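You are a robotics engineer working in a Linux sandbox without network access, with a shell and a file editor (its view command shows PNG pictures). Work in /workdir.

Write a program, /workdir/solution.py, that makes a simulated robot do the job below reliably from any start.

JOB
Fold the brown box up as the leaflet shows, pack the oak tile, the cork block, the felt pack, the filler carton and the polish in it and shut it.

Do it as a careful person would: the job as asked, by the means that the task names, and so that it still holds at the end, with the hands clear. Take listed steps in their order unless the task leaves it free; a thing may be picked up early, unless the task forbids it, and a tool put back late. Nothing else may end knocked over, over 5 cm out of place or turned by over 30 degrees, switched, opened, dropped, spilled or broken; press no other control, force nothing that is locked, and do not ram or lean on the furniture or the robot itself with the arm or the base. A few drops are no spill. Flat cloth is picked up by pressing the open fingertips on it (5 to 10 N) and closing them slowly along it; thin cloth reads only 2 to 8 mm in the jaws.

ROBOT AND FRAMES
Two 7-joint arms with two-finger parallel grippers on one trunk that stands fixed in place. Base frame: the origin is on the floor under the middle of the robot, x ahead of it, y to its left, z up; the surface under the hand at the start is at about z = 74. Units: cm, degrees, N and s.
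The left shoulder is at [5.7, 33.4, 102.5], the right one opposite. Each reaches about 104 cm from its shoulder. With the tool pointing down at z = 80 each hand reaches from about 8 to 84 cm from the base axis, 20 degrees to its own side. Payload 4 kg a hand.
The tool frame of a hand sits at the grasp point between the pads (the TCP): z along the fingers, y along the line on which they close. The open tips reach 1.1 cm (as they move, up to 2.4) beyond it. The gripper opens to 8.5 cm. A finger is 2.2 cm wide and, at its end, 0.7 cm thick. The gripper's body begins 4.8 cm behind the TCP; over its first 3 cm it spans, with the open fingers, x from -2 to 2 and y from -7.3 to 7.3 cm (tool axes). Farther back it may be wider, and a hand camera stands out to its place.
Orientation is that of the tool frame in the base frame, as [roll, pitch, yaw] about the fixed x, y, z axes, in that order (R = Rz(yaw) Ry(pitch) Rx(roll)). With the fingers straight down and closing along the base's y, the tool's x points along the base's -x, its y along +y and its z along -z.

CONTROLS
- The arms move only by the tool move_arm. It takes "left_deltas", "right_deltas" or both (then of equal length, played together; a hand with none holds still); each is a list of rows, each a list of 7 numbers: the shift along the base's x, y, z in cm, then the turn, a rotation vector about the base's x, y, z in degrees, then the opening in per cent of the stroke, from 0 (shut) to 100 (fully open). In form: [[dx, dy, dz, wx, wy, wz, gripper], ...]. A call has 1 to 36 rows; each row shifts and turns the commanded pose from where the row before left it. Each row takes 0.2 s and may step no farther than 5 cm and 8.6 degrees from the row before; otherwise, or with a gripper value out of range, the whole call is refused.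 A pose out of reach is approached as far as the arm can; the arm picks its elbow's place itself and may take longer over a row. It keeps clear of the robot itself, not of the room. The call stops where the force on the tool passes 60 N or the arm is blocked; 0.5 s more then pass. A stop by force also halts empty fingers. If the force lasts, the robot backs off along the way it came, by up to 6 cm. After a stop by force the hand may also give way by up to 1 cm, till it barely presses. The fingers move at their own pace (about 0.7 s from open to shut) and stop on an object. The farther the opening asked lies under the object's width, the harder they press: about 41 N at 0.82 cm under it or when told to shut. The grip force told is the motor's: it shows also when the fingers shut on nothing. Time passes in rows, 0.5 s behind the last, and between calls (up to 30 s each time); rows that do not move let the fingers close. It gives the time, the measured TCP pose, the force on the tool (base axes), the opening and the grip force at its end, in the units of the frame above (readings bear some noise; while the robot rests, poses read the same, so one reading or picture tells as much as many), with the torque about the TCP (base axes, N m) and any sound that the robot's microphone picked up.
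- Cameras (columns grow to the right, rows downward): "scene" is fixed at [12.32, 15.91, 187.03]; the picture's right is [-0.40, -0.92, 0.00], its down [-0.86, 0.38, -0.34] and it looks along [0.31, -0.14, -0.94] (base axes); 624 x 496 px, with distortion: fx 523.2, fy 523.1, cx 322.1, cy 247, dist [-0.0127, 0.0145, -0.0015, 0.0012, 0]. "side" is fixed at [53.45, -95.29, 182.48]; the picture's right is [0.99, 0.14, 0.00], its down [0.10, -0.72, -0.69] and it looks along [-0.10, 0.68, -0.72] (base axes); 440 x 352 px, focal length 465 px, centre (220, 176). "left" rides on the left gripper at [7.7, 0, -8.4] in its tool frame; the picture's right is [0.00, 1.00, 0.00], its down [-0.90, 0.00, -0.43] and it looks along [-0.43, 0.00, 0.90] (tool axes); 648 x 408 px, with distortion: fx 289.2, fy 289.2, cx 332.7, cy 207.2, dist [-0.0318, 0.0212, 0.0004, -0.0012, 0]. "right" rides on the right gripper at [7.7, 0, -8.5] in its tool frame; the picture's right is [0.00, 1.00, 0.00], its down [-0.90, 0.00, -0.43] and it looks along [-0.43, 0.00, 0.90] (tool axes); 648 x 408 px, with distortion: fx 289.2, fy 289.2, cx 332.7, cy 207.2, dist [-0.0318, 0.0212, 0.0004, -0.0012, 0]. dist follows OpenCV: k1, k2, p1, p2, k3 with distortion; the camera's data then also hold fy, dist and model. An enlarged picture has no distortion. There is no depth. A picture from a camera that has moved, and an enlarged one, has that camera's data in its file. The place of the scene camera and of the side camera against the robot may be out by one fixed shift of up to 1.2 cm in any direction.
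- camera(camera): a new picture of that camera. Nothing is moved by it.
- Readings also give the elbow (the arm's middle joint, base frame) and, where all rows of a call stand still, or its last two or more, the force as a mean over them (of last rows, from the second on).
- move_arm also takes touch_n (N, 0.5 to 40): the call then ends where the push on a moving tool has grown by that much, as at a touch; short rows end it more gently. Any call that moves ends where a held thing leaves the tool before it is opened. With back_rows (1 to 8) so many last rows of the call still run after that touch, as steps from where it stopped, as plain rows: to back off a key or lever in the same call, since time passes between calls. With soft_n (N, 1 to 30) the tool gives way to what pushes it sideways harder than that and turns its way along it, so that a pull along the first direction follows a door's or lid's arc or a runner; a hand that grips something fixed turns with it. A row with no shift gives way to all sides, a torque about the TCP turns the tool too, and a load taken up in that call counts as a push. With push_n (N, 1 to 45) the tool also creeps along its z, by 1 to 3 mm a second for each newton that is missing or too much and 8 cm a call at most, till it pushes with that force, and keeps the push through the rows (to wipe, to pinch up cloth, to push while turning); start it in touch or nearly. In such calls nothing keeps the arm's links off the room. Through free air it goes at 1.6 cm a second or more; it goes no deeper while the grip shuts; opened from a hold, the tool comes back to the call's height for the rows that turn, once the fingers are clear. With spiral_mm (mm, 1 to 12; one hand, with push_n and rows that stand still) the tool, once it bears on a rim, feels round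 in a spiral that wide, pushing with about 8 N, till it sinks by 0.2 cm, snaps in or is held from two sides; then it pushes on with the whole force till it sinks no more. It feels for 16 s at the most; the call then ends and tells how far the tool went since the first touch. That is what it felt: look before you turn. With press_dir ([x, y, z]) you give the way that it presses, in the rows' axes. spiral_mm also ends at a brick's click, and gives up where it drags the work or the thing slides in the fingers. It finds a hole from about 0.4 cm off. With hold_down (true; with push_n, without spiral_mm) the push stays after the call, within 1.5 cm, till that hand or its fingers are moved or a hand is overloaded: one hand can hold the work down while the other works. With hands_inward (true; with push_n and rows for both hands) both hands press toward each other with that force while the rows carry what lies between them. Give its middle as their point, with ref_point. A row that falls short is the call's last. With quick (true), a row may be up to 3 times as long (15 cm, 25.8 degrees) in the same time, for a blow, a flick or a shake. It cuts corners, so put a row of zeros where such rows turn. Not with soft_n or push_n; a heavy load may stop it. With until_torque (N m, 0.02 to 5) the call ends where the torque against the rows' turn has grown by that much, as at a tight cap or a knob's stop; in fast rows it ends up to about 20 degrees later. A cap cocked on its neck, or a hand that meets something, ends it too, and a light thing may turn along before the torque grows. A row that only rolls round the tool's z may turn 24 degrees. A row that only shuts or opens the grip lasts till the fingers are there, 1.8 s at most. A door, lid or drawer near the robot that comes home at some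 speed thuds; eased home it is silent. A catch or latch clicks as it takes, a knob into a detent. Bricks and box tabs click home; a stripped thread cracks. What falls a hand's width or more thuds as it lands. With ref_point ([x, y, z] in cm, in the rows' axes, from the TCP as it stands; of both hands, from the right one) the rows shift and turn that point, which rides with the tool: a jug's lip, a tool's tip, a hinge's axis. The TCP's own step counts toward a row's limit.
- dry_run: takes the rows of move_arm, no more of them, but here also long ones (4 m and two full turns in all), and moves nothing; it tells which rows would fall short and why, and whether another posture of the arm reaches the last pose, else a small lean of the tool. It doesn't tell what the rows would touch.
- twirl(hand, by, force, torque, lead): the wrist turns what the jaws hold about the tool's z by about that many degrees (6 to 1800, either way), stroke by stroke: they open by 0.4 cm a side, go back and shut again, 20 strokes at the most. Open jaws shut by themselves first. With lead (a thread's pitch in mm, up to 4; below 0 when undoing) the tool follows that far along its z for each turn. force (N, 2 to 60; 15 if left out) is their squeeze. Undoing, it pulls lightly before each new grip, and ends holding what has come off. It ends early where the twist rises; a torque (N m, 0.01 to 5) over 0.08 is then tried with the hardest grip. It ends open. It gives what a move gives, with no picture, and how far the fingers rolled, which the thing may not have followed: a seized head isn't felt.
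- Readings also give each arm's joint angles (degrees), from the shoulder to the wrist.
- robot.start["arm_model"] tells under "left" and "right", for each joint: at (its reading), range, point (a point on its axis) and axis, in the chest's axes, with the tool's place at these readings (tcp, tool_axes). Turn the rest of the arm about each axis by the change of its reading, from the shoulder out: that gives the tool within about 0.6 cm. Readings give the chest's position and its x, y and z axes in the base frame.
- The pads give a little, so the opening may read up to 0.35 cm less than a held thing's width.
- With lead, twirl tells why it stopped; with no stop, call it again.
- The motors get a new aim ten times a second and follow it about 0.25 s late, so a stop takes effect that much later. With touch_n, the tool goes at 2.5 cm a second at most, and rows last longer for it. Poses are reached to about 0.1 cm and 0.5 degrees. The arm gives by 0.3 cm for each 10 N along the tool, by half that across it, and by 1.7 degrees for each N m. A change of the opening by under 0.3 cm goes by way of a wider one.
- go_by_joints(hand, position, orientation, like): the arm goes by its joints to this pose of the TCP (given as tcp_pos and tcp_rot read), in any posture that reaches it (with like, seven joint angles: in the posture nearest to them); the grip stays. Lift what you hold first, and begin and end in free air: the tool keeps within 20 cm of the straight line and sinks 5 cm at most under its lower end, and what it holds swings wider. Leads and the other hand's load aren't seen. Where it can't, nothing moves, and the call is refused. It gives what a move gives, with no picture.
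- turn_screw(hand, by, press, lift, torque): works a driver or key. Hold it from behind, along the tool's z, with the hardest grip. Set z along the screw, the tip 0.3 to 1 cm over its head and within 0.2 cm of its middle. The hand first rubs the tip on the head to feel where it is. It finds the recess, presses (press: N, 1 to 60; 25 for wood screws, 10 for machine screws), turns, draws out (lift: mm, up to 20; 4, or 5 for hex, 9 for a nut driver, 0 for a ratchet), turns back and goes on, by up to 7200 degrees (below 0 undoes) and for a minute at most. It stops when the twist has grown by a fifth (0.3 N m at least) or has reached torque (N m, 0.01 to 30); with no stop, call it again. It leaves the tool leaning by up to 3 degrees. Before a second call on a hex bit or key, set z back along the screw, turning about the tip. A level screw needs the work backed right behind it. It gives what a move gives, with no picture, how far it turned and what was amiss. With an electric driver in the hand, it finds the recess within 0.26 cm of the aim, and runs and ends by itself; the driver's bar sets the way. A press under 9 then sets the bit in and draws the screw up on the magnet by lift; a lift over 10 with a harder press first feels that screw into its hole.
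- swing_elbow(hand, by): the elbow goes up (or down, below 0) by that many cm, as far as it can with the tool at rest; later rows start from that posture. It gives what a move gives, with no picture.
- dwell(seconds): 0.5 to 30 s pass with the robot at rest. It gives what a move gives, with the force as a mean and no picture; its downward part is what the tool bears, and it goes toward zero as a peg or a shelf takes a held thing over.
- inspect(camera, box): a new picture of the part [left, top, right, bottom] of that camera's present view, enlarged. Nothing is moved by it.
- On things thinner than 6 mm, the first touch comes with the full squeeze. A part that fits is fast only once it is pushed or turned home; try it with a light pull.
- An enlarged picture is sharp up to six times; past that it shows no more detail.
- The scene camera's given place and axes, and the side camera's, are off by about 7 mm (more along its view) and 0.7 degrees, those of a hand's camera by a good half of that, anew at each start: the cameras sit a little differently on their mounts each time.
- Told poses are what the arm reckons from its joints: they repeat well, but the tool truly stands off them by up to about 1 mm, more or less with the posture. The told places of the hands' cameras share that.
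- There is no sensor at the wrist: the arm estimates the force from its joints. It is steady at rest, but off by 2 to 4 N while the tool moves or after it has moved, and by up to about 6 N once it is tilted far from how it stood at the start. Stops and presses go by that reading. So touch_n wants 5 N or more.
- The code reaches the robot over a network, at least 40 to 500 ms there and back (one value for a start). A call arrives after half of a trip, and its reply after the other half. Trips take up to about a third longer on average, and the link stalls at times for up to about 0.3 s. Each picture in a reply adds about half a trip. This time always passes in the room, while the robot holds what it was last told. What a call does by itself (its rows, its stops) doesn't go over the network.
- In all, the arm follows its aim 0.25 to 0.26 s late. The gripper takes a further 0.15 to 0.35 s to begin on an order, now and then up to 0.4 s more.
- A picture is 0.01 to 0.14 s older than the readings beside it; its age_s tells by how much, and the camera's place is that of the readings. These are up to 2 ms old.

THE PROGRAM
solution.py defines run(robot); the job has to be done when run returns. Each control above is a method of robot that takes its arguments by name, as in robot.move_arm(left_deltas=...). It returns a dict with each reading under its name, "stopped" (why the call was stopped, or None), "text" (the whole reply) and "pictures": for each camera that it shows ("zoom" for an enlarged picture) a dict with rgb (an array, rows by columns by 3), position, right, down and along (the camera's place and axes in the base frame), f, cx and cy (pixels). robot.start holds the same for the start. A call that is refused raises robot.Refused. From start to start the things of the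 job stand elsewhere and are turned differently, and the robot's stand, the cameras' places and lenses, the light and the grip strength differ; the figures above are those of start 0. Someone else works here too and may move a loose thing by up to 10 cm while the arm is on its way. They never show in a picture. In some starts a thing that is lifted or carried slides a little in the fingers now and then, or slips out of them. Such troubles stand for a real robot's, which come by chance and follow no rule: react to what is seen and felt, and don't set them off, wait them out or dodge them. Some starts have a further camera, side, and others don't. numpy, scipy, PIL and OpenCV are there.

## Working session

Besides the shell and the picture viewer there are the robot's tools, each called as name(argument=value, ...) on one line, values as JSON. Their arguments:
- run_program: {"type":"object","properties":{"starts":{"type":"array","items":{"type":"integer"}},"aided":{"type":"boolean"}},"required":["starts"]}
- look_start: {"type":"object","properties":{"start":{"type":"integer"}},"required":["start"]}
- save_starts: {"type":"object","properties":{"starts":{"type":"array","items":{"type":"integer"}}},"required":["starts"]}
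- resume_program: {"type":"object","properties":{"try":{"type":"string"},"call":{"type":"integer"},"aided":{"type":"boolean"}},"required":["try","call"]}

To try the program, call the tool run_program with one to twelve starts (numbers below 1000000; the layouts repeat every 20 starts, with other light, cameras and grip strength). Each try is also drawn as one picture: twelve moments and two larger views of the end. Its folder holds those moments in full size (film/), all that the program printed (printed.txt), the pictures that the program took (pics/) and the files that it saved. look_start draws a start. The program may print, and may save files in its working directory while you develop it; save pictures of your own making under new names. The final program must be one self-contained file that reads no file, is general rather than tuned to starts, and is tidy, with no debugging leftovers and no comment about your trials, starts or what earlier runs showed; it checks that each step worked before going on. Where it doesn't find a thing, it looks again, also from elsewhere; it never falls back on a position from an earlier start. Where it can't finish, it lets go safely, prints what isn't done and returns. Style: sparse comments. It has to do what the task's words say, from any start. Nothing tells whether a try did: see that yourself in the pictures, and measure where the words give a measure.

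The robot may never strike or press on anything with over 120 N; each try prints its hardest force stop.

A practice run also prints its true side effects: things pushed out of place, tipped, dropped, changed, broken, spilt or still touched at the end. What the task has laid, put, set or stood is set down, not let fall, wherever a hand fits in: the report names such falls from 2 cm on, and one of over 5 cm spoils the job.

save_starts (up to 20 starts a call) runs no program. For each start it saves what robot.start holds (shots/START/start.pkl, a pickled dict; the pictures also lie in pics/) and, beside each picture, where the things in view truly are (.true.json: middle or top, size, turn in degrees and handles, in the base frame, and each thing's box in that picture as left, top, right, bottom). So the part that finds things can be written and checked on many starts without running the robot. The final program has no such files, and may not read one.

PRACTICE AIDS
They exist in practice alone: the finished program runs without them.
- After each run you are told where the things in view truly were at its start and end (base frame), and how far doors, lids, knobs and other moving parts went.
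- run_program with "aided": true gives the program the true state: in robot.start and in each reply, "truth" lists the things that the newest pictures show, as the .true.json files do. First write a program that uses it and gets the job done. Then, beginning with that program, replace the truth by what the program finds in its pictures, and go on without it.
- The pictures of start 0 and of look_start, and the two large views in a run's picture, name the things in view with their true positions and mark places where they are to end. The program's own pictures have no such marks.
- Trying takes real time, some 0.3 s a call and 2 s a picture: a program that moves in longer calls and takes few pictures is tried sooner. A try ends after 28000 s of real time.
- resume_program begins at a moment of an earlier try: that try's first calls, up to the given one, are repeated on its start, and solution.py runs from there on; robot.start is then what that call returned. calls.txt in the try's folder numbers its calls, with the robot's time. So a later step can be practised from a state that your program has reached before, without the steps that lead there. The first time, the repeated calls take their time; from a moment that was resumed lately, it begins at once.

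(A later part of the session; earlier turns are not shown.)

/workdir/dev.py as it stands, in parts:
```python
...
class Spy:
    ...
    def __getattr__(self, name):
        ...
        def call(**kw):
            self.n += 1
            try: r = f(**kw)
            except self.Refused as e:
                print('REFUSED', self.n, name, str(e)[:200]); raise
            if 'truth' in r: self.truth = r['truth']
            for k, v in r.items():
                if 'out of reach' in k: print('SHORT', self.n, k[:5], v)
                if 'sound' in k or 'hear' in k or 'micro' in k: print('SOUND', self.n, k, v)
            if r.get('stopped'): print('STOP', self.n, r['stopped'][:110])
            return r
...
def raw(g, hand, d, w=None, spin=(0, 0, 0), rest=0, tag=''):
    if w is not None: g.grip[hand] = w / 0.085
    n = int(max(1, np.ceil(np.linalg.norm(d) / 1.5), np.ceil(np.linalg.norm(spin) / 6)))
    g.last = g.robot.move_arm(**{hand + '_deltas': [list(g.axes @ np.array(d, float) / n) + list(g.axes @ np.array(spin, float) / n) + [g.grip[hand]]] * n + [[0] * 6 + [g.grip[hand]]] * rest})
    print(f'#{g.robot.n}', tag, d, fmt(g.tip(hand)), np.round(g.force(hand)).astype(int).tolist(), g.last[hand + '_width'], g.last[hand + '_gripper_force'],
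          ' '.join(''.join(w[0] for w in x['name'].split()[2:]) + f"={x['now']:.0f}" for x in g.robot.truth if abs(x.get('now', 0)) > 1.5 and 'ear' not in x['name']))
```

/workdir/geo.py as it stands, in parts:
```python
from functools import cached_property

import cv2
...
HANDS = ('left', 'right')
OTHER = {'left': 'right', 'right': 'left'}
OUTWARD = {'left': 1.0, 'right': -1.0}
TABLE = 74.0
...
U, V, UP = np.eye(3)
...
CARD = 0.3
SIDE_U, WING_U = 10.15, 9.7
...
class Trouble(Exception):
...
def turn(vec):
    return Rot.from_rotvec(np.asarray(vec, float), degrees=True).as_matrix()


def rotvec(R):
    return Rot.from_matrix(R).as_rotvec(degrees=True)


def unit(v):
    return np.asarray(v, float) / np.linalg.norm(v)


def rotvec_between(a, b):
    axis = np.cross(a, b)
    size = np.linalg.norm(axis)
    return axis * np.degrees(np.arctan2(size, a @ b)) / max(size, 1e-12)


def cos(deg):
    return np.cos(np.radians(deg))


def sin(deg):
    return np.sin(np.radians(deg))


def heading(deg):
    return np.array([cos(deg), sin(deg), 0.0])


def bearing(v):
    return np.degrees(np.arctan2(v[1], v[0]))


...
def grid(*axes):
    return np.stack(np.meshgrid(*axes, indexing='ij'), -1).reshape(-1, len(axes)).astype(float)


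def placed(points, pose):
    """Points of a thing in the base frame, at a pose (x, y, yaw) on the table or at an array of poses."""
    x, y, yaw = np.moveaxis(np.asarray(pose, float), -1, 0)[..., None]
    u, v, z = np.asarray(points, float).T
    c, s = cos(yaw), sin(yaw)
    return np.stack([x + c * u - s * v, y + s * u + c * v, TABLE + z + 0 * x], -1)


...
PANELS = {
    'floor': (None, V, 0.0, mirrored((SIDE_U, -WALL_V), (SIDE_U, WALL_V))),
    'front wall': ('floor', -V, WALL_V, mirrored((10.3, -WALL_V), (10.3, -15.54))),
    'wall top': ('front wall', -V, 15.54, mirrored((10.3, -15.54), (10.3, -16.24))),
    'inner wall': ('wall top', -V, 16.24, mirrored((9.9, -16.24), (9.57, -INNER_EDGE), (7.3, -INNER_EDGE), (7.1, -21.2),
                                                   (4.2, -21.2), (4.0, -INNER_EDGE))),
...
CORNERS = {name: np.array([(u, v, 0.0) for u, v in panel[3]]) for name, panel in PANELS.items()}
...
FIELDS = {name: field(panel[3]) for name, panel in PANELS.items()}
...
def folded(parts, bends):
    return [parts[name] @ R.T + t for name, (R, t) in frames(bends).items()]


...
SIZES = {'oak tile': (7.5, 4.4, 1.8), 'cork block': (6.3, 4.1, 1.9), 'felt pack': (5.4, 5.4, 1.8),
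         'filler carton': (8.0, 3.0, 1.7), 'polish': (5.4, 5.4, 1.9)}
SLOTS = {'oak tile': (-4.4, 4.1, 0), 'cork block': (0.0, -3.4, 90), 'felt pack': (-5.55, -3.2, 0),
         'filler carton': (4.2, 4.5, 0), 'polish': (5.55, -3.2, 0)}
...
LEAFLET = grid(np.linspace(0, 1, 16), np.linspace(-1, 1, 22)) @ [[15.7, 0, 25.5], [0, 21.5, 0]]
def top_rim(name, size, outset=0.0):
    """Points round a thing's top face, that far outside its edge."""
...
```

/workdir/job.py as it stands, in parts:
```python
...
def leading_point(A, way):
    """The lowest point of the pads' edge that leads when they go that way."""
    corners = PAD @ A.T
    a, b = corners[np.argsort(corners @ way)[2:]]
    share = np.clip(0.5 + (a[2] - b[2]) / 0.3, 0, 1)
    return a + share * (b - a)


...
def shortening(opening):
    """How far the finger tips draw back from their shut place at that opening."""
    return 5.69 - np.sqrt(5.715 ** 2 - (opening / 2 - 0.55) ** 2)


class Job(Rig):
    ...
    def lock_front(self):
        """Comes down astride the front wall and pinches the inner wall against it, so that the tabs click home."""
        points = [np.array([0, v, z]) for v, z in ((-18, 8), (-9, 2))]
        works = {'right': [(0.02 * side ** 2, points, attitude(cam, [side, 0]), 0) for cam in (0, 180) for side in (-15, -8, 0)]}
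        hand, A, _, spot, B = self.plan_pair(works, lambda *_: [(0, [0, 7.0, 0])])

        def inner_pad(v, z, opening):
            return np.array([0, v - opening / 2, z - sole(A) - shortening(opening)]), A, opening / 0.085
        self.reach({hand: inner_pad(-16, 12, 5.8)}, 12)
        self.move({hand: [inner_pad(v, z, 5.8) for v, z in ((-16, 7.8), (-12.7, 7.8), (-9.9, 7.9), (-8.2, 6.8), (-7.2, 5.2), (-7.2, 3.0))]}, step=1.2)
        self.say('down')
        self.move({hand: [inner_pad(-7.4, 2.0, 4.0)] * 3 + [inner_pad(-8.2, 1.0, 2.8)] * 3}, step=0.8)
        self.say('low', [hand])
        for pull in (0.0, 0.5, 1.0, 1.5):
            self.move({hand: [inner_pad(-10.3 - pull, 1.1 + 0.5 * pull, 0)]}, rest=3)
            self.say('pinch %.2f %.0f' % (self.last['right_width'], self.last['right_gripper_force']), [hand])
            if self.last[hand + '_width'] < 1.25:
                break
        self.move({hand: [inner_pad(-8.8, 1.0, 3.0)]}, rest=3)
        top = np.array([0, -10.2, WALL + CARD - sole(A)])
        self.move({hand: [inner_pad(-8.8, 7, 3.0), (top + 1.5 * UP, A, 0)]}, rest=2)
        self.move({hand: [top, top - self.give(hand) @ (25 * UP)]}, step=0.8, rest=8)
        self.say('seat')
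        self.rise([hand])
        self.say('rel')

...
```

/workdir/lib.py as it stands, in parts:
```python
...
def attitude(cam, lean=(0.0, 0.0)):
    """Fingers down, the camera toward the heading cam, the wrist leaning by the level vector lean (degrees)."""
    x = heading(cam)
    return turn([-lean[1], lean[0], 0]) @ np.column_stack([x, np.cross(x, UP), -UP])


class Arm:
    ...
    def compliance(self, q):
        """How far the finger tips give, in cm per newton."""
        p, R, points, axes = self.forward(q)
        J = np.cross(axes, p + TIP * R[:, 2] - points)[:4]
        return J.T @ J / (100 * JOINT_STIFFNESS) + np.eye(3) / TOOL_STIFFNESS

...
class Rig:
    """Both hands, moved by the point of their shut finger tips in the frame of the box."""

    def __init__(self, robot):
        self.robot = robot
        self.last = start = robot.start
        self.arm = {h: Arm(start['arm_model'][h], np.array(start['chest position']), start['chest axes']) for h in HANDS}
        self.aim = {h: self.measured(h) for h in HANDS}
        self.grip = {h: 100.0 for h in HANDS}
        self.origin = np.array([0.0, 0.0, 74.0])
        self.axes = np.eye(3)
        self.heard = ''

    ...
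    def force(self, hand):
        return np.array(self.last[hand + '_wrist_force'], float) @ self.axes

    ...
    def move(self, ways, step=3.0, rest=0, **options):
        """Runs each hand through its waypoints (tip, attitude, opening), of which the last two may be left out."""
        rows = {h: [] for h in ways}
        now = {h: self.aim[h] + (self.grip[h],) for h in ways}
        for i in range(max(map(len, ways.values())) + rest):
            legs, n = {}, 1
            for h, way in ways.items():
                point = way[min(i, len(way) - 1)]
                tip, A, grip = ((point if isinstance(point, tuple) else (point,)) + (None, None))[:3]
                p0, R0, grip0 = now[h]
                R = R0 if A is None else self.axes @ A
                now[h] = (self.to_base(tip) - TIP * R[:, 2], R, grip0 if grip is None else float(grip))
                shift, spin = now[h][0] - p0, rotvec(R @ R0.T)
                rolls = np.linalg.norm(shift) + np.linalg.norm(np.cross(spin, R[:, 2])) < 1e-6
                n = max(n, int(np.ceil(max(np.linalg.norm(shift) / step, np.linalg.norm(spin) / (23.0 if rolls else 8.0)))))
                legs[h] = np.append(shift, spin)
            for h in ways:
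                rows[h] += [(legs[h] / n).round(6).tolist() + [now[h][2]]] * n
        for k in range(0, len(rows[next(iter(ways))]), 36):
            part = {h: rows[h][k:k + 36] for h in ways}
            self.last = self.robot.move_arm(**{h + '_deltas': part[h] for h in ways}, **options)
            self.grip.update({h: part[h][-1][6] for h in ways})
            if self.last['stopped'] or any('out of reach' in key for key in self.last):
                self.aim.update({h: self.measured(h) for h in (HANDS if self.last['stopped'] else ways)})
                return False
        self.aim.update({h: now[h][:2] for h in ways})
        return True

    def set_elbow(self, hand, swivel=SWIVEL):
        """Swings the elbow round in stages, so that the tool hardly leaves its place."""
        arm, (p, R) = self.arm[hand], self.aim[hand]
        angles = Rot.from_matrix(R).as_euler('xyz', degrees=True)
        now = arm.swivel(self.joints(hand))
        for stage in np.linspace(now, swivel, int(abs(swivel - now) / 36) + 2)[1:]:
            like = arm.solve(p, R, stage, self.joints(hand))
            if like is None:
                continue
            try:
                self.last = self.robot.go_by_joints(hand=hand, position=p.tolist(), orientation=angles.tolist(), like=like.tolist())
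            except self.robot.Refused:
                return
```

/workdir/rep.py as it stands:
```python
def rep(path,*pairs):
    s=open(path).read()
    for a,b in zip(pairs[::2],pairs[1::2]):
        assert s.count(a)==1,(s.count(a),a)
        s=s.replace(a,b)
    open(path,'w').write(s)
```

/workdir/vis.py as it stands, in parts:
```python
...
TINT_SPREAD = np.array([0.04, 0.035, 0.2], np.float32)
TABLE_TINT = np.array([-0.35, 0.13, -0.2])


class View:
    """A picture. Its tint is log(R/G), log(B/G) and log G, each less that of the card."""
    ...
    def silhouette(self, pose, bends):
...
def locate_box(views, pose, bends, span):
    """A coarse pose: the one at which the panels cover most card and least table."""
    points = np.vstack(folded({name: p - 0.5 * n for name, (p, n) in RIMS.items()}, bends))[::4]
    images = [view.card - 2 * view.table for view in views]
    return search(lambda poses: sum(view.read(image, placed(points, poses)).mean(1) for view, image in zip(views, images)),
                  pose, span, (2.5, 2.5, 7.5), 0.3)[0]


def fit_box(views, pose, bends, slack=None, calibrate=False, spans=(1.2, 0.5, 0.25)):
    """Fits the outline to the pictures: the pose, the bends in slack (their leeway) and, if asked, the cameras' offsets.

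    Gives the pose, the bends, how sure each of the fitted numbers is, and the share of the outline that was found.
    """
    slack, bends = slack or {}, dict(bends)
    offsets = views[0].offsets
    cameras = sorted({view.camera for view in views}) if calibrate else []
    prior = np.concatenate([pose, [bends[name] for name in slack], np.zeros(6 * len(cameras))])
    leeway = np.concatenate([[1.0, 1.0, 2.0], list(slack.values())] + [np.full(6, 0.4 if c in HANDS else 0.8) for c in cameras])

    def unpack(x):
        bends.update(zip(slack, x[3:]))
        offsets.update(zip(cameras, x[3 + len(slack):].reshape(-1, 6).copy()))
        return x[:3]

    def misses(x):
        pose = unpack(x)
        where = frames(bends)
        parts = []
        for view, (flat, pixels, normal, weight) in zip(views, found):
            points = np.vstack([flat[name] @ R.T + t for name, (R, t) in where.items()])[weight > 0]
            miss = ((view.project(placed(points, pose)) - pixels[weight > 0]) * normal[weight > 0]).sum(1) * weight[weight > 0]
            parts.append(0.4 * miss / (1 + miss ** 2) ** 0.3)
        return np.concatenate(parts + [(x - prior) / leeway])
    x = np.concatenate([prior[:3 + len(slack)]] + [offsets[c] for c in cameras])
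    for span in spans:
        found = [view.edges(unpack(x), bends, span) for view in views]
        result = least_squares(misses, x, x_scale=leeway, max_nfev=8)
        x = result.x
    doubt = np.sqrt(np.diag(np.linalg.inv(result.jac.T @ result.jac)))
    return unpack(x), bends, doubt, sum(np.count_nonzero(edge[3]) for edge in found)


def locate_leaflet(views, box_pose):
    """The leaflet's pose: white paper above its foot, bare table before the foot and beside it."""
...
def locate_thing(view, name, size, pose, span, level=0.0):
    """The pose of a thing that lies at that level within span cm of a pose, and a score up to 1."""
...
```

```bash
cd /workdir && cp lib.py my/lib_old.py && cp job.py my/job_old.py && cp dev.py my/dev_old.py && cp fake.py my/fake_old.py && python3 - <<'E'
from rep import rep
rep('geo.py',"from functools import cached_property\n","from collections import namedtuple\nfrom functools import cached_property, partial\n",
"    return np.asarray(v, float) / np.linalg.norm(v)\n","    return np.asarray(v, float) / (np.linalg.norm(v, axis=-1, keepdims=True) + 1e-12)\n\n\ndef dot(a, b):\n    return (a * b).sum(-1)\n\n\ndef excess(value, limit):\n    return np.maximum(0, value - limit)\n\n\ndef at_height(point, z):\n    return np.append(point[:2], z)\n",
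"'polish': (5.4, 5.4, 1.9)}\nSLOTS","'polish': (5.3, 5.3, 1.9)}\nSLOTS")
rep('vis.py','''def fit_box(views, pose, bends, slack=None, calibrate=False, spans=(1.2, 0.5, 0.25)):
    """Fits the outline to the pictures: the pose, the bends in slack (their leeway) and, if asked, the cameras' offsets.

    Gives the pose, the bends, how sure each of the fitted numbers is, and the share of the outline that was found.
    """
    slack, bends = slack or {}, dict(bends)
''','''def locate_bend(views, pose, bends, name):
    """A panel's coarse bend: the one, near to that expected, at which the box covers most card and least table."""
    middle = placed(folded(CORNERS, bends)[list(PANELS).index(name)], pose).mean(0)
    images = [(view.card - view.table) * np.float32(np.linalg.norm(middle - view.position) / view.focal[0]) ** 2 for view in views]

    def area(bend):
        return sum((view.silhouette(pose, {**bends, name: bend}) * image).sum() for view, image in zip(views, images))
    return max(np.arange(0.0, 115, 6), key=lambda bend: area(bend) - 0.08 * abs(bend - bends[name]))


def fit_box(views, pose, bends, calibrate=False):
    """Fits the outline to the pictures, with the cameras' offsets if asked. Gives the pose, the bends and the edge points' number."""
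    slack, bends = [name for name, bend in bends.items() if bend], dict(bends)
''',
"[[1.0, 1.0, 2.0], list(slack.values())] + [np.full(6, 0.4 if c in HANDS else 0.8) for c in cameras])",
"[[1, 1, 2], [4] * len(slack)] + [CAMERA_LEEWAY * (0.55 if c in HANDS else 1) for c in cameras])",
"for span in spans:","for span in (2.5, 1.2, 0.5, 0.25):",
"    doubt = np.sqrt(np.diag(np.linalg.inv(result.jac.T @ result.jac)))\n    return unpack(x), bends, doubt, sum","    return unpack(x), bends, sum",
"TABLE_TINT = np.array([-0.35, 0.13, -0.2])\n","TABLE_TINT = np.array([-0.35, 0.13, -0.2])\nCAMERA_LEEWAY = np.array([0.7, 0.7, 1.5, 0.7, 0.7, 0.7])\n")
E
cat > rig.py <<'E'


TIP, TIP_TO_WRIST, STROKE = 2.4, 33.4, 8.5
UPPER_ARM, FOREARM, REACH = 42.1, 31.4, 71.0
JOINT_STIFFNESS, TOOL_STIFFNESS = 1e5, 30.0
EASY_JOINTS = np.array([[-150, 12, -150, 0, -150, 22, -152], [150, 115, 150, 137, 150, 108, 152]])
SWIVELS = {32: 0, 52: 4, 12: 4, -12: 10}
CRUISE = 9.0
PAD = grid([-1.1, 1.1], [-0.72, 0.72], [0])
# Spheres round the shut hand: place from the finger tips in tool axes, radius, and the share of the opening that moves it.
HAND_SHAPE = np.array([[x, side * y, z, r, side / 2] for side in (-1, 1) for x, y, z, r in (
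    (0.55, 0.35, -0.5, 0.6), (-0.55, 0.35, -0.5, 0.6), (0.45, 0.7, -1.6, 0.8), (-0.45, 0.7, -1.6, 0.8),
    (0, 0.8, -3.3, 1.4), (0, 1.5, -5.6, 2))] + [
    [0, 4, -9, 2.5, 0], [0, -4, -9, 2.5, 0], [0, 0, -11, 4, 0], [7.7, 0, -11.5, 2.6, 0], [0, 0, -16, 4.4, 0],
    [5.5, 2.8, -18.5, 2.8, 0], [5.5, -2.8, -18.5, 2.8, 0], [0, 0, -22, 4.6, 0], [0, 0, -28, 4.8, 0], [0, 0, -33.4, 5.8, 0]])

Goal = namedtuple('Goal', 'tip attitude opening swivel')


def attitude(cam, lean=(0.0, 0.0)):
    """Fingers down, the camera toward the heading cam, the wrist leaning by the level vector lean (degrees)."""
    x = heading(cam)
    return turn([-lean[1], lean[0], 0]) @ np.column_stack([x, [x[1], -x[0], 0], -UP])


def leading_point(A, way):
    """The lowest point of the pads' edge that leads when they go that way."""
    corners = PAD @ A.T
    a, b = corners[np.argsort(corners @ way)[2:]]
    share = np.clip(0.5 + (a[2] - b[2]) / 0.3, 0, 1)
    return a + share * (b - a)


def sole(A):
    return (PAD @ A.T)[:, 2].min()


def shortening(opening):
    """How far the finger tips draw back from their shut place at that opening."""
    return 5.69 - np.sqrt(5.715 ** 2 - (opening / 2 - 0.55) ** 2)


def gap(a, b):
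    """The least room between two sets of spheres."""
    apart = np.linalg.norm(a[..., :, None, :3] - b[..., None, :, :3], axis=-1)
    return (apart - a[..., :, None, 3] - b[..., None, :, 3]).min()


class Arm:
    """An arm's geometry. Its swivel is the elbow's angle round the line from shoulder to wrist: 0 is up, outward is positive."""

    def __init__(self, hand, start):
        self.shoulder = np.array(start['arm_model'][hand]['point'][0]) * [1, 1, 0] + start['chest position']
        self.mirror = np.array([1, OUTWARD[hand], 1])

    def elbow_axes(self, wrist):
        line = unit(wrist - self.shoulder)
        out = unit(np.cross(UP, line))
        return line, np.cross(line, out), self.mirror[1] * out

    def swivel(self, elbow, wrist):
        return bearing([axis @ (elbow - self.shoulder) for axis in self.elbow_axes(wrist)[1:]])

    def compliance(self, elbow, wrist, tip):
        """How far the finger tips give, in cm per newton."""
        upper = unit(elbow - self.shoulder)
        axes = [UP, unit(np.cross(UP, upper)), upper, unit(np.cross(upper, wrist - elbow))]
        J = np.cross(axes, [tip - self.shoulder] * 3 + [tip - elbow])
        return J.T @ J / JOINT_STIFFNESS + np.eye(3) / TOOL_STIFFNESS

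    def posture(self, tip, R, opening, swivel):
        """The joint angles, their strain (0 is easy) and the spheres round the arm, at a pose or at an array of poses."""
        opening, swivel = np.asarray(opening, float)[..., None], np.asarray(swivel, float)[..., None]
        wrist = tip - TIP_TO_WRIST * R[..., 2]
        stretch = np.linalg.norm(wrist - self.shoulder, axis=-1)
        line, up, out = self.elbow_axes(wrist)
        along = np.minimum((stretch ** 2 + UPPER_ARM ** 2 - FOREARM ** 2) / (2 * stretch), UPPER_ARM - 0.01)[..., None]
        elbow = self.shoulder + along * line + np.sqrt(UPPER_ARM ** 2 - along ** 2) * (cos(swivel) * up + sin(swivel) * out)
        joints, (x, y, z) = [], np.eye(3)
        for link in unit([elbow - self.shoulder, wrist - elbow, R[..., 2]]) * self.mirror:
            joints += [np.arctan2(dot(link, y), dot(link, x)), np.arccos(dot(link, z))]
            y, z = unit(np.cross(z, link)), link
            x = np.cross(y, z)
        back = -R[..., 0] * self.mirror
        joints = np.degrees(np.stack([-joints[0], *joints[1:], np.arctan2(dot(back, y), dot(back, x))], -1))
        strain = 30 * excess(stretch, REACH) + excess(stretch, REACH - 5) + 4 * np.abs(joints - np.clip(joints, *EASY_JOINTS)).sum(-1)
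        moves = HAND_SHAPE[:, 4]
        local = HAND_SHAPE[:, :3] + (opening * moves)[..., None] * V - (shortening(opening) * (moves != 0))[..., None] * UP
        links = np.stack([elbow + s * (end - elbow) for end in (wrist, self.shoulder) for s in (0.0, 0.25, 0.5, 0.75)], -2)
        centres = np.concatenate([tip[..., None, :] + local @ np.swapaxes(R, -1, -2), links], -2)
        radii = np.broadcast_to(np.append(HAND_SHAPE[:, 3], [5.8] * 8), centres.shape[:-1])
        return joints, strain, np.concatenate([centres, radii[..., None]], -1)


class Rig:
    """Both hands, moved by the point of their shut finger tips in the frame of the box."""

    def __init__(self, robot):
        self.robot = robot
        self.last = robot.start
        self.arm = {hand: Arm(hand, robot.start) for hand in HANDS}
        self.aim = {hand: self.measured(hand) for hand in HANDS}
        self.opening = dict.fromkeys(HANDS, STROKE)
        self.pose = np.array([52.0, -5.0, 0.0])
        self.clicks = 0

    @property
    def axes(self):
        return turn(self.pose[2] * UP)

    def to_base(self, p):
        return at_height(self.pose, TABLE) + np.asarray(p, float) @ self.axes.T

    def to_box(self, p):
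        return (p - at_height(self.pose, TABLE)) @ self.axes

    def reading(self, hand, name):
        return np.array(self.last[f'{hand}_{name}'], float)

    def measured(self, hand):
        return self.reading(hand, 'tcp_pos'), Rot.from_euler('xyz', self.reading(hand, 'tcp_rot'), degrees=True).as_matrix()

    def limb(self, hand):
        """The elbow, the wrist and the finger tips in the base frame."""
        p, R = self.measured(hand)
        return self.reading(hand, 'elbow'), p + (TIP - TIP_TO_WRIST) * R[:, 2], p + TIP * R[:, 2]

    def tip(self, hand):
        return self.to_box(self.limb(hand)[2])

    def aimed(self, hand):
        p, R = self.aim[hand]
        return self.to_box(p + TIP * R[:, 2])

    def att(self, hand):
        return self.axes.T @ self.aim[hand][1]

    def swivel(self, hand):
        return self.arm[hand].swivel(*self.limb(hand)[:2])

    def force(self, hand):
        return self.reading(hand, 'wrist_force') @ self.axes

    def give(self, hand):
        return self.axes.T @ self.arm[hand].compliance(*self.limb(hand)) @ self.axes

    def grips(self, hand):
        return self.reading(hand, 'gripper_force') > 6 and self.reading(hand, 'width') > 0.12

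    def posture(self, hand, tip, A, opening, swivel):
        return self.arm[hand].posture(self.to_base(tip), self.axes @ A, opening, swivel)

    def call(self, control, **arguments):
        try:
            reply = getattr(self.robot, control)(**arguments)
        except self.robot.Refused as refusal:
            raise Trouble(f'{control} was refused: {refusal}') from refusal
        self.clicks += str(reply.get('heard')).count('click')
        if 'left_tcp_pos' in reply:
            self.last = reply
        return reply

    def move(self, ways, step=3.0, rest=0, **options):
        """Runs each hand through its waypoints (tip, attitude, opening), of which the last two may be left out."""
        rows = {hand: [] for hand in ways}
        now = {hand: (*self.aim[hand], self.opening[hand]) for hand in ways}
        for i in range(max(map(len, ways.values())) + rest):
            legs, count = {}, 1
            for hand, way in ways.items():
                point = way[min(i, len(way) - 1)]
                tip, A, opening = ((point if isinstance(point, tuple) else (point,)) + (None, None))[:3]
                p0, R0, opening0 = now[hand]
                R = R0 if A is None else self.axes @ A
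                now[hand] = self.to_base(tip) - TIP * R[:, 2], R, opening0 if opening is None else float(np.clip(opening, 0, STROKE))
                shift, spin = now[hand][0] - p0, rotvec(R @ R0.T)
                count = max(count, int(np.ceil(max(np.linalg.norm(shift) / step, np.linalg.norm(spin) / 8.4))))
                legs[hand] = np.append(shift, spin)
            for hand in ways:
                rows[hand] += [(legs[hand] / count).round(6).tolist() + [100 * now[hand][2] / STROKE]] * count
        for k in range(0, max(map(len, rows.values())), 36):
            part = {hand: rows[hand][k:k + 36] for hand in ways}
            reply = self.call('move_arm', **{hand + '_deltas': part[hand] for hand in ways}, **options)
            self.opening.update({hand: part[hand][-1][6] * STROKE / 100 for hand in ways})
            if reply['stopped'] or any('out of reach' in key for key in reply):
                self.aim.update({hand: self.measured(hand) for hand in (HANDS if reply['stopped'] else ways)})
                if reply['stopped'] and 'touch_n' in options:
                    return
                raise Trouble(reply['stopped'] or 'a place is out of reach')
        self.aim.update({hand: now[hand][:2] for hand in ways})

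    def wait_until(self, moment):
        if moment - self.last['time_s'] > 0.5:
            self.call('dwell', seconds=moment - self.last['time_s'])

    def go_by_joints(self, hand, tip, A, swivel):
        R = self.axes @ A
        p = self.to_base(tip) - TIP * R[:, 2]
        self.call('go_by_joints', hand=hand, position=p.tolist(), like=self.posture(hand, tip, A, 0, swivel)[0].tolist(),
                  orientation=Rot.from_matrix(R).as_euler('xyz', degrees=True).tolist())
        self.aim[hand] = p, R

    def set_elbow(self, hand, swivel):
        """Swings the elbow round in stages, so that the tool hardly leaves its place."""
        now = self.swivel(hand)
        if abs(swivel - now) > 12:
            for stage in np.linspace(now, swivel, int(abs(swivel - now) / 32) + 2)[1:]:
                self.go_by_joints(hand, self.aimed(hand), self.att(hand), stage)

    def unwind(self, hand):
        """Takes the arm to a high posture with all its joints far from their limits."""
        self.go_by_joints(hand, self.to_box(self.arm[hand].shoulder + [40, 0, 2]), self.axes.T @ attitude(-90 * OUTWARD[hand]), 0)

    def rise(self, hands=HANDS, height=CRUISE):
        ways = {hand: [self.tip(hand), at_height(self.tip(hand), height)] for hand in hands if self.aimed(hand)[2] < height - 0.5}
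        if ways:
            self.move(ways, step=4.0)
E
cat > plan.py <<'E'


Thing = namedtuple('Thing', 'pose size level')
Option = namedtuple('Option', 'cost poses detail', defaults=[None])
Choice = namedtuple('Choice', 'cost hand poses detail swivel spheres')


class Bench(Rig):
    """Keeps track of what is on the table, and finds ways for the arms among it."""

    def __init__(self, robot):
        super().__init__(robot)
        self.offsets = {camera: np.zeros(6) for camera in robot.start['pictures']}
        self.views = [View(camera, picture, self.offsets) for camera, picture in robot.start['pictures'].items()]
        self.bends = dict.fromkeys(PANELS, 0.0)
        self.things = {}
        self.in_sight = set()
        self.leaflet = None

    def take_views(self):
        self.views = [View(camera, self.call('camera', camera=camera)['pictures'][camera], self.offsets) for camera in self.offsets]

    def find_box(self, span=(12.5, 12.5, 37.5)):
        """Tells whether the box is in the pictures."""
        guess = locate_box(self.views, self.pose, self.bends, span)
        guesses = [self.pose] + [guess] * bool(np.any(np.abs(guess - self.pose) > [1.2, 1.2, 3]))
        pose, bends, count = max((fit_box(self.views, guess, self.bends) for guess in guesses), key=lambda fit: fit[2])
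        if count > 50:
            self.pose, self.bends = pose, bends
        return count > 50

    def find_thing(self, name, span=13):
        known = self.things.get(name)
        pose, span = (known.pose, span) if known else (self.pose, 70)
        size, best = SIZES[name], 0.55
        self.in_sight.discard(name)
        for view in self.views:
            found, score = locate_thing(view, name, size, pose, span)
            level = CARD * bool(np.all(np.abs(self.to_box(found)[:2]) < SIDE_U))
            if level:
                found, score = locate_thing(view, name, size, found, 0, level)
            steepness = unit(view.position - at_height(found, TABLE))[2]
            score *= np.interp(steepness, [0.3, 0.6, 0.9], [0.5, 0.85, 1]) * (1.15 if view.camera in HANDS else 0.9)
            if score > best:
                best, self.things[name] = score, Thing(found, size, level)
                self.in_sight.add(name)

    def look(self, expected=None):
        """Finds the box and the things anew, with the bends of the panels that were worked on. Tells whether anything has moved."""
        pose, things = self.pose, dict(self.things)
        self.take_views()
        self.bends.update(expected or {})
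        for name in expected or {}:
            self.bends[name] = locate_bend(self.views, self.pose, self.bends, name)
        if not self.find_box() and not self.find_box((35, 35, 60)):
            raise Trouble('the box is not to be seen')
        for name in SIZES:
            self.find_thing(name)
        return (np.any(np.abs(self.pose - pose) > [1, 1, 3])
                or any(np.linalg.norm(self.things[name].pose[:2] - thing.pose[:2]) > 2 for name, thing in things.items()))

    def survey(self):
        """Looks at the blank with the hands turned two ways, which also tells how the cameras sit on their mounts."""
        before = None
        for cam in (90, 0, 90, 0, None):
            if self.find_box((22.5, 35, 45)):
                self.leaflet = locate_leaflet(self.views, self.pose)
                place = fit_box([view for view in self.views if view.camera not in HANDS], self.pose, self.bends)[0]
                if before and np.all(np.abs(place - before[0]) < [0.6, 0.6, 1]):
                    self.pose = fit_box(before[1] + self.views, self.pose, self.bends, calibrate=True)[0]
                    break
                before = place, self.views
            if cam is None:
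                raise Trouble('the box blank is not to be found')
            self.go_to(self.plan({'left': self.lookouts('left', cam)}, lambda hand, _: self.lookouts(hand, cam)))
            self.take_views()
        self.leaflet = locate_leaflet(before[1] + self.views, self.pose)
        for self.views in (before[1], self.views):
            for name in SIZES:
                self.find_thing(name, 70)

    def obstacles(self, box=True, but=None):
        """Points in the base frame on the leaflet, the things and, if asked, the box's raised panels."""
        parts = [np.zeros((1, 3))]
        if self.leaflet is not None:
            parts.append(placed(LEAFLET - U, self.leaflet))
        for name, (pose, size, level) in self.things.items():
            if name != but:
                top = np.vstack([top_rim(name, size, inset) for inset in (0, -1, -2)])
                parts.append(placed(np.vstack([top, top - UP]) + level * UP, pose))
        if box:
            points = np.vstack(folded(FIELDS, self.bends))
            parts.append(placed(points[points[:, 2] > 1], self.pose))
        return np.vstack(parts)

    def rank(self, hand, options, obstacles):
        """Weighs each option with each place of the elbow, and sorts them."""
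        tips, attitudes, openings = (np.array([[pose[k] for pose in option.poses] for option in options]) for k in range(3))
        tree, choices = cKDTree(obstacles), []
        for swivel, dislike in SWIVELS.items():
            joints, strain, spheres = self.posture(hand, tips, attitudes, openings, swivel)
            room = (tree.query(spheres[..., :3], distance_upper_bound=8)[0] - spheres[..., 3]).min(-1)
            roll = np.abs(joints[:, 0, 6] - self.reading(hand, 'joint angles')[6])
            wound = np.ptp(joints, axis=1).max(-1) > 300
            costs = (strain + 40 * excess(0.8, room)).max(1) + dislike + 0.03 * roll + 100 * wound
            choices += [Choice(option.cost + cost, hand, option.poses, option.detail, swivel, shape.reshape(-1, 4))
                        for option, cost, shape in zip(options, costs, spheres)]
        return sorted(choices, key=lambda choice: choice.cost)

    def plan(self, works, helps, obstacles=None):
        """Picks one of the hands' options in works, and one for the other hand from helps(hand, detail), that go together."""
        obstacles = self.obstacles(box=False) if obstacles is None else obstacles
        least, best, helpers = np.inf, None, {}
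        for hand, options in works.items():
            for work in self.rank(hand, options, obstacles)[:30]:
                if work.cost > least:
                    break
                key = hand, str(work.detail)
                if key not in helpers:
                    helpers[key] = self.rank(OTHER[hand], helps(OTHER[hand], work.detail), self.obstacles())
                for helper in helpers[key]:
                    if work.cost + helper.cost > least:
                        break
                    cost = work.cost + helper.cost + 15 * excess(3, gap(work.spheres, helper.spheres))
                    if cost < least:
                        least, best = cost, (work, helper)
        return best

    @staticmethod
    def lookouts(hand, cam=90):
        """Places over the hand's own end of the box."""
        return [Option(0.3 * (abs(u) + v), [(np.array([u, 6 + OUTWARD[hand] * (16 + v), 18.0]), attitude(-OUTWARD[hand] * cam), 0)])
                for u in (6, 0, -6, -12) for v in (0, 8)]

    def route(self, hand, goal, roll, count, bulge, obstacles):
        """A way to a goal that bulges aside and goes over the obstacles: its cost, its waypoints and the arm's spheres."""
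        share = np.linspace(0, 1, count)[:, None]
        p, A = self.aimed(hand), self.att(hand)
        tips = p + share * (goal.tip - p) + np.sqrt(sin(180 * share).clip(0)) * bulge
        attitudes = turn(share * rotvec_between(A[:, 2], goal.attitude[:, 2])) @ A @ turn(share * roll * UP)
        swivels = np.linspace(self.swivel(hand), goal.swivel, count)
        spheres = self.posture(hand, tips, attitudes, max(goal.opening, self.opening[hand]), swivels)[2][:, :len(HAND_SHAPE) - 3, None]
        near = np.linalg.norm(spheres[..., :2] - obstacles[:, :2], axis=-1) < spheres[..., 3] + 4
        need = tips[:, 2] + (near * (obstacles[:, 2] + 2 + spheres[..., 3] - spheres[..., 2])).max((1, 2))
        raised = np.where(need > tips[:, 2], need, 0)
        tips[:, 2] = np.max([need, np.append(raised[1:], 0), np.append(0, raised[:-1])], 0)
        _, strain, spheres = self.posture(hand, tips, attitudes, goal.opening, swivels)
        cost = strain.max() + 0.3 * np.linalg.norm(bulge) + 0.3 * tips[:, 2].max()
        return cost, [(tip, A, goal.opening) for tip, A in zip(tips, attitudes)] + [goal.tip], spheres

    def travel(self, goals):
        rolls, count = {}, 4
        for hand, goal in goals.items():
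            A = self.att(hand)
            tilt = rotvec_between(A[:, 2], goal.attitude[:, 2])
            roll = bearing(goal.attitude[:, 0] @ turn(tilt) @ A)
            wanted = OUTWARD[hand] * (self.posture(hand, *goal)[0][6] - self.reading(hand, 'joint angles')[6])
            rolls[hand] = roll + 360 * round((wanted - roll) / 360)
            rows = max(np.linalg.norm([*tilt, rolls[hand]]) / 8.2, np.linalg.norm(goal.tip - self.aimed(hand)) / 3.5)
            count = max(count, int(rows) + 2)
        obstacles = self.obstacles()
        routes = [[self.route(hand, goals[hand], rolls[hand], count, np.array([u, OUTWARD[hand] * v, 0]), obstacles)
                   for u, v in ((0, 0), (0, 8), (-8, 0), (8, 0), (-8, 10), (0, 18))] for hand in HANDS]
        left, right = min(((a, b) for a in routes[0] for b in routes[1]),
                          key=lambda pair: pair[0][0] + pair[1][0] + 10 * excess(4, gap(pair[0][2][1:-1], pair[1][2][1:-1])))
        self.move({'left': left[1], 'right': right[1]}, step=4.8)

    def reach(self, goals):
        """Takes both hands to their goals through free air."""
        self.rise()
        for hand in HANDS:
            self.settle(hand)
            joints = self.reading(hand, 'joint angles')
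            if joints[5] < 0 or (joints[1] < 0 and abs(joints[0]) > 45):
                self.rise([hand], 24)
                self.unwind(hand)
        self.travel(goals)
        for hand, goal in goals.items():
            self.set_elbow(hand, goal.swivel)
            self.settle(hand)

    def settle(self, hand):
        """In free air, takes the hand's measured pose for its aim if the two have come apart."""
        (p, R), (q, S) = self.aim[hand], self.measured(hand)
        if np.linalg.norm(p - q) > 0.5 or np.linalg.norm(rotvec(R @ S.T)) > 2:
            self.aim[hand] = q, S

    def go_to(self, choices):
        self.reach({choice.hand: Goal(*choice.poses[0], choice.swivel) for choice in choices})

    def take_places(self, plan):
        """Goes to the first poses of what plan() picks and looks; plans anew if something was moved meanwhile."""
        for _ in range(4):
            choices = plan()
            self.go_to(choices)
            if not self.look():
                return choices
        raise Trouble('things keep moving')

    def let_go(self):
        """Sets down or frees whatever the hands hold, and lifts them off the work."""
        for hand in HANDS:
            try:
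                if self.grips(hand):
                    width = self.reading(hand, 'width')
                    if width > 1.4:
                        self.move({hand: [at_height(self.tip(hand), -1)]}, step=0.5, touch_n=8)
                    self.move({hand: [(self.tip(hand), None, width + 1.2)]}, rest=4)
                self.move({hand: [self.tip(hand), self.tip(hand) - 3 * self.att(hand)[:, 2]]})
                self.rise([hand])
            except Trouble as trouble:
                print(f'The {hand} hand did not get clear: {trouble}')
E
```

```text
(no output)
```

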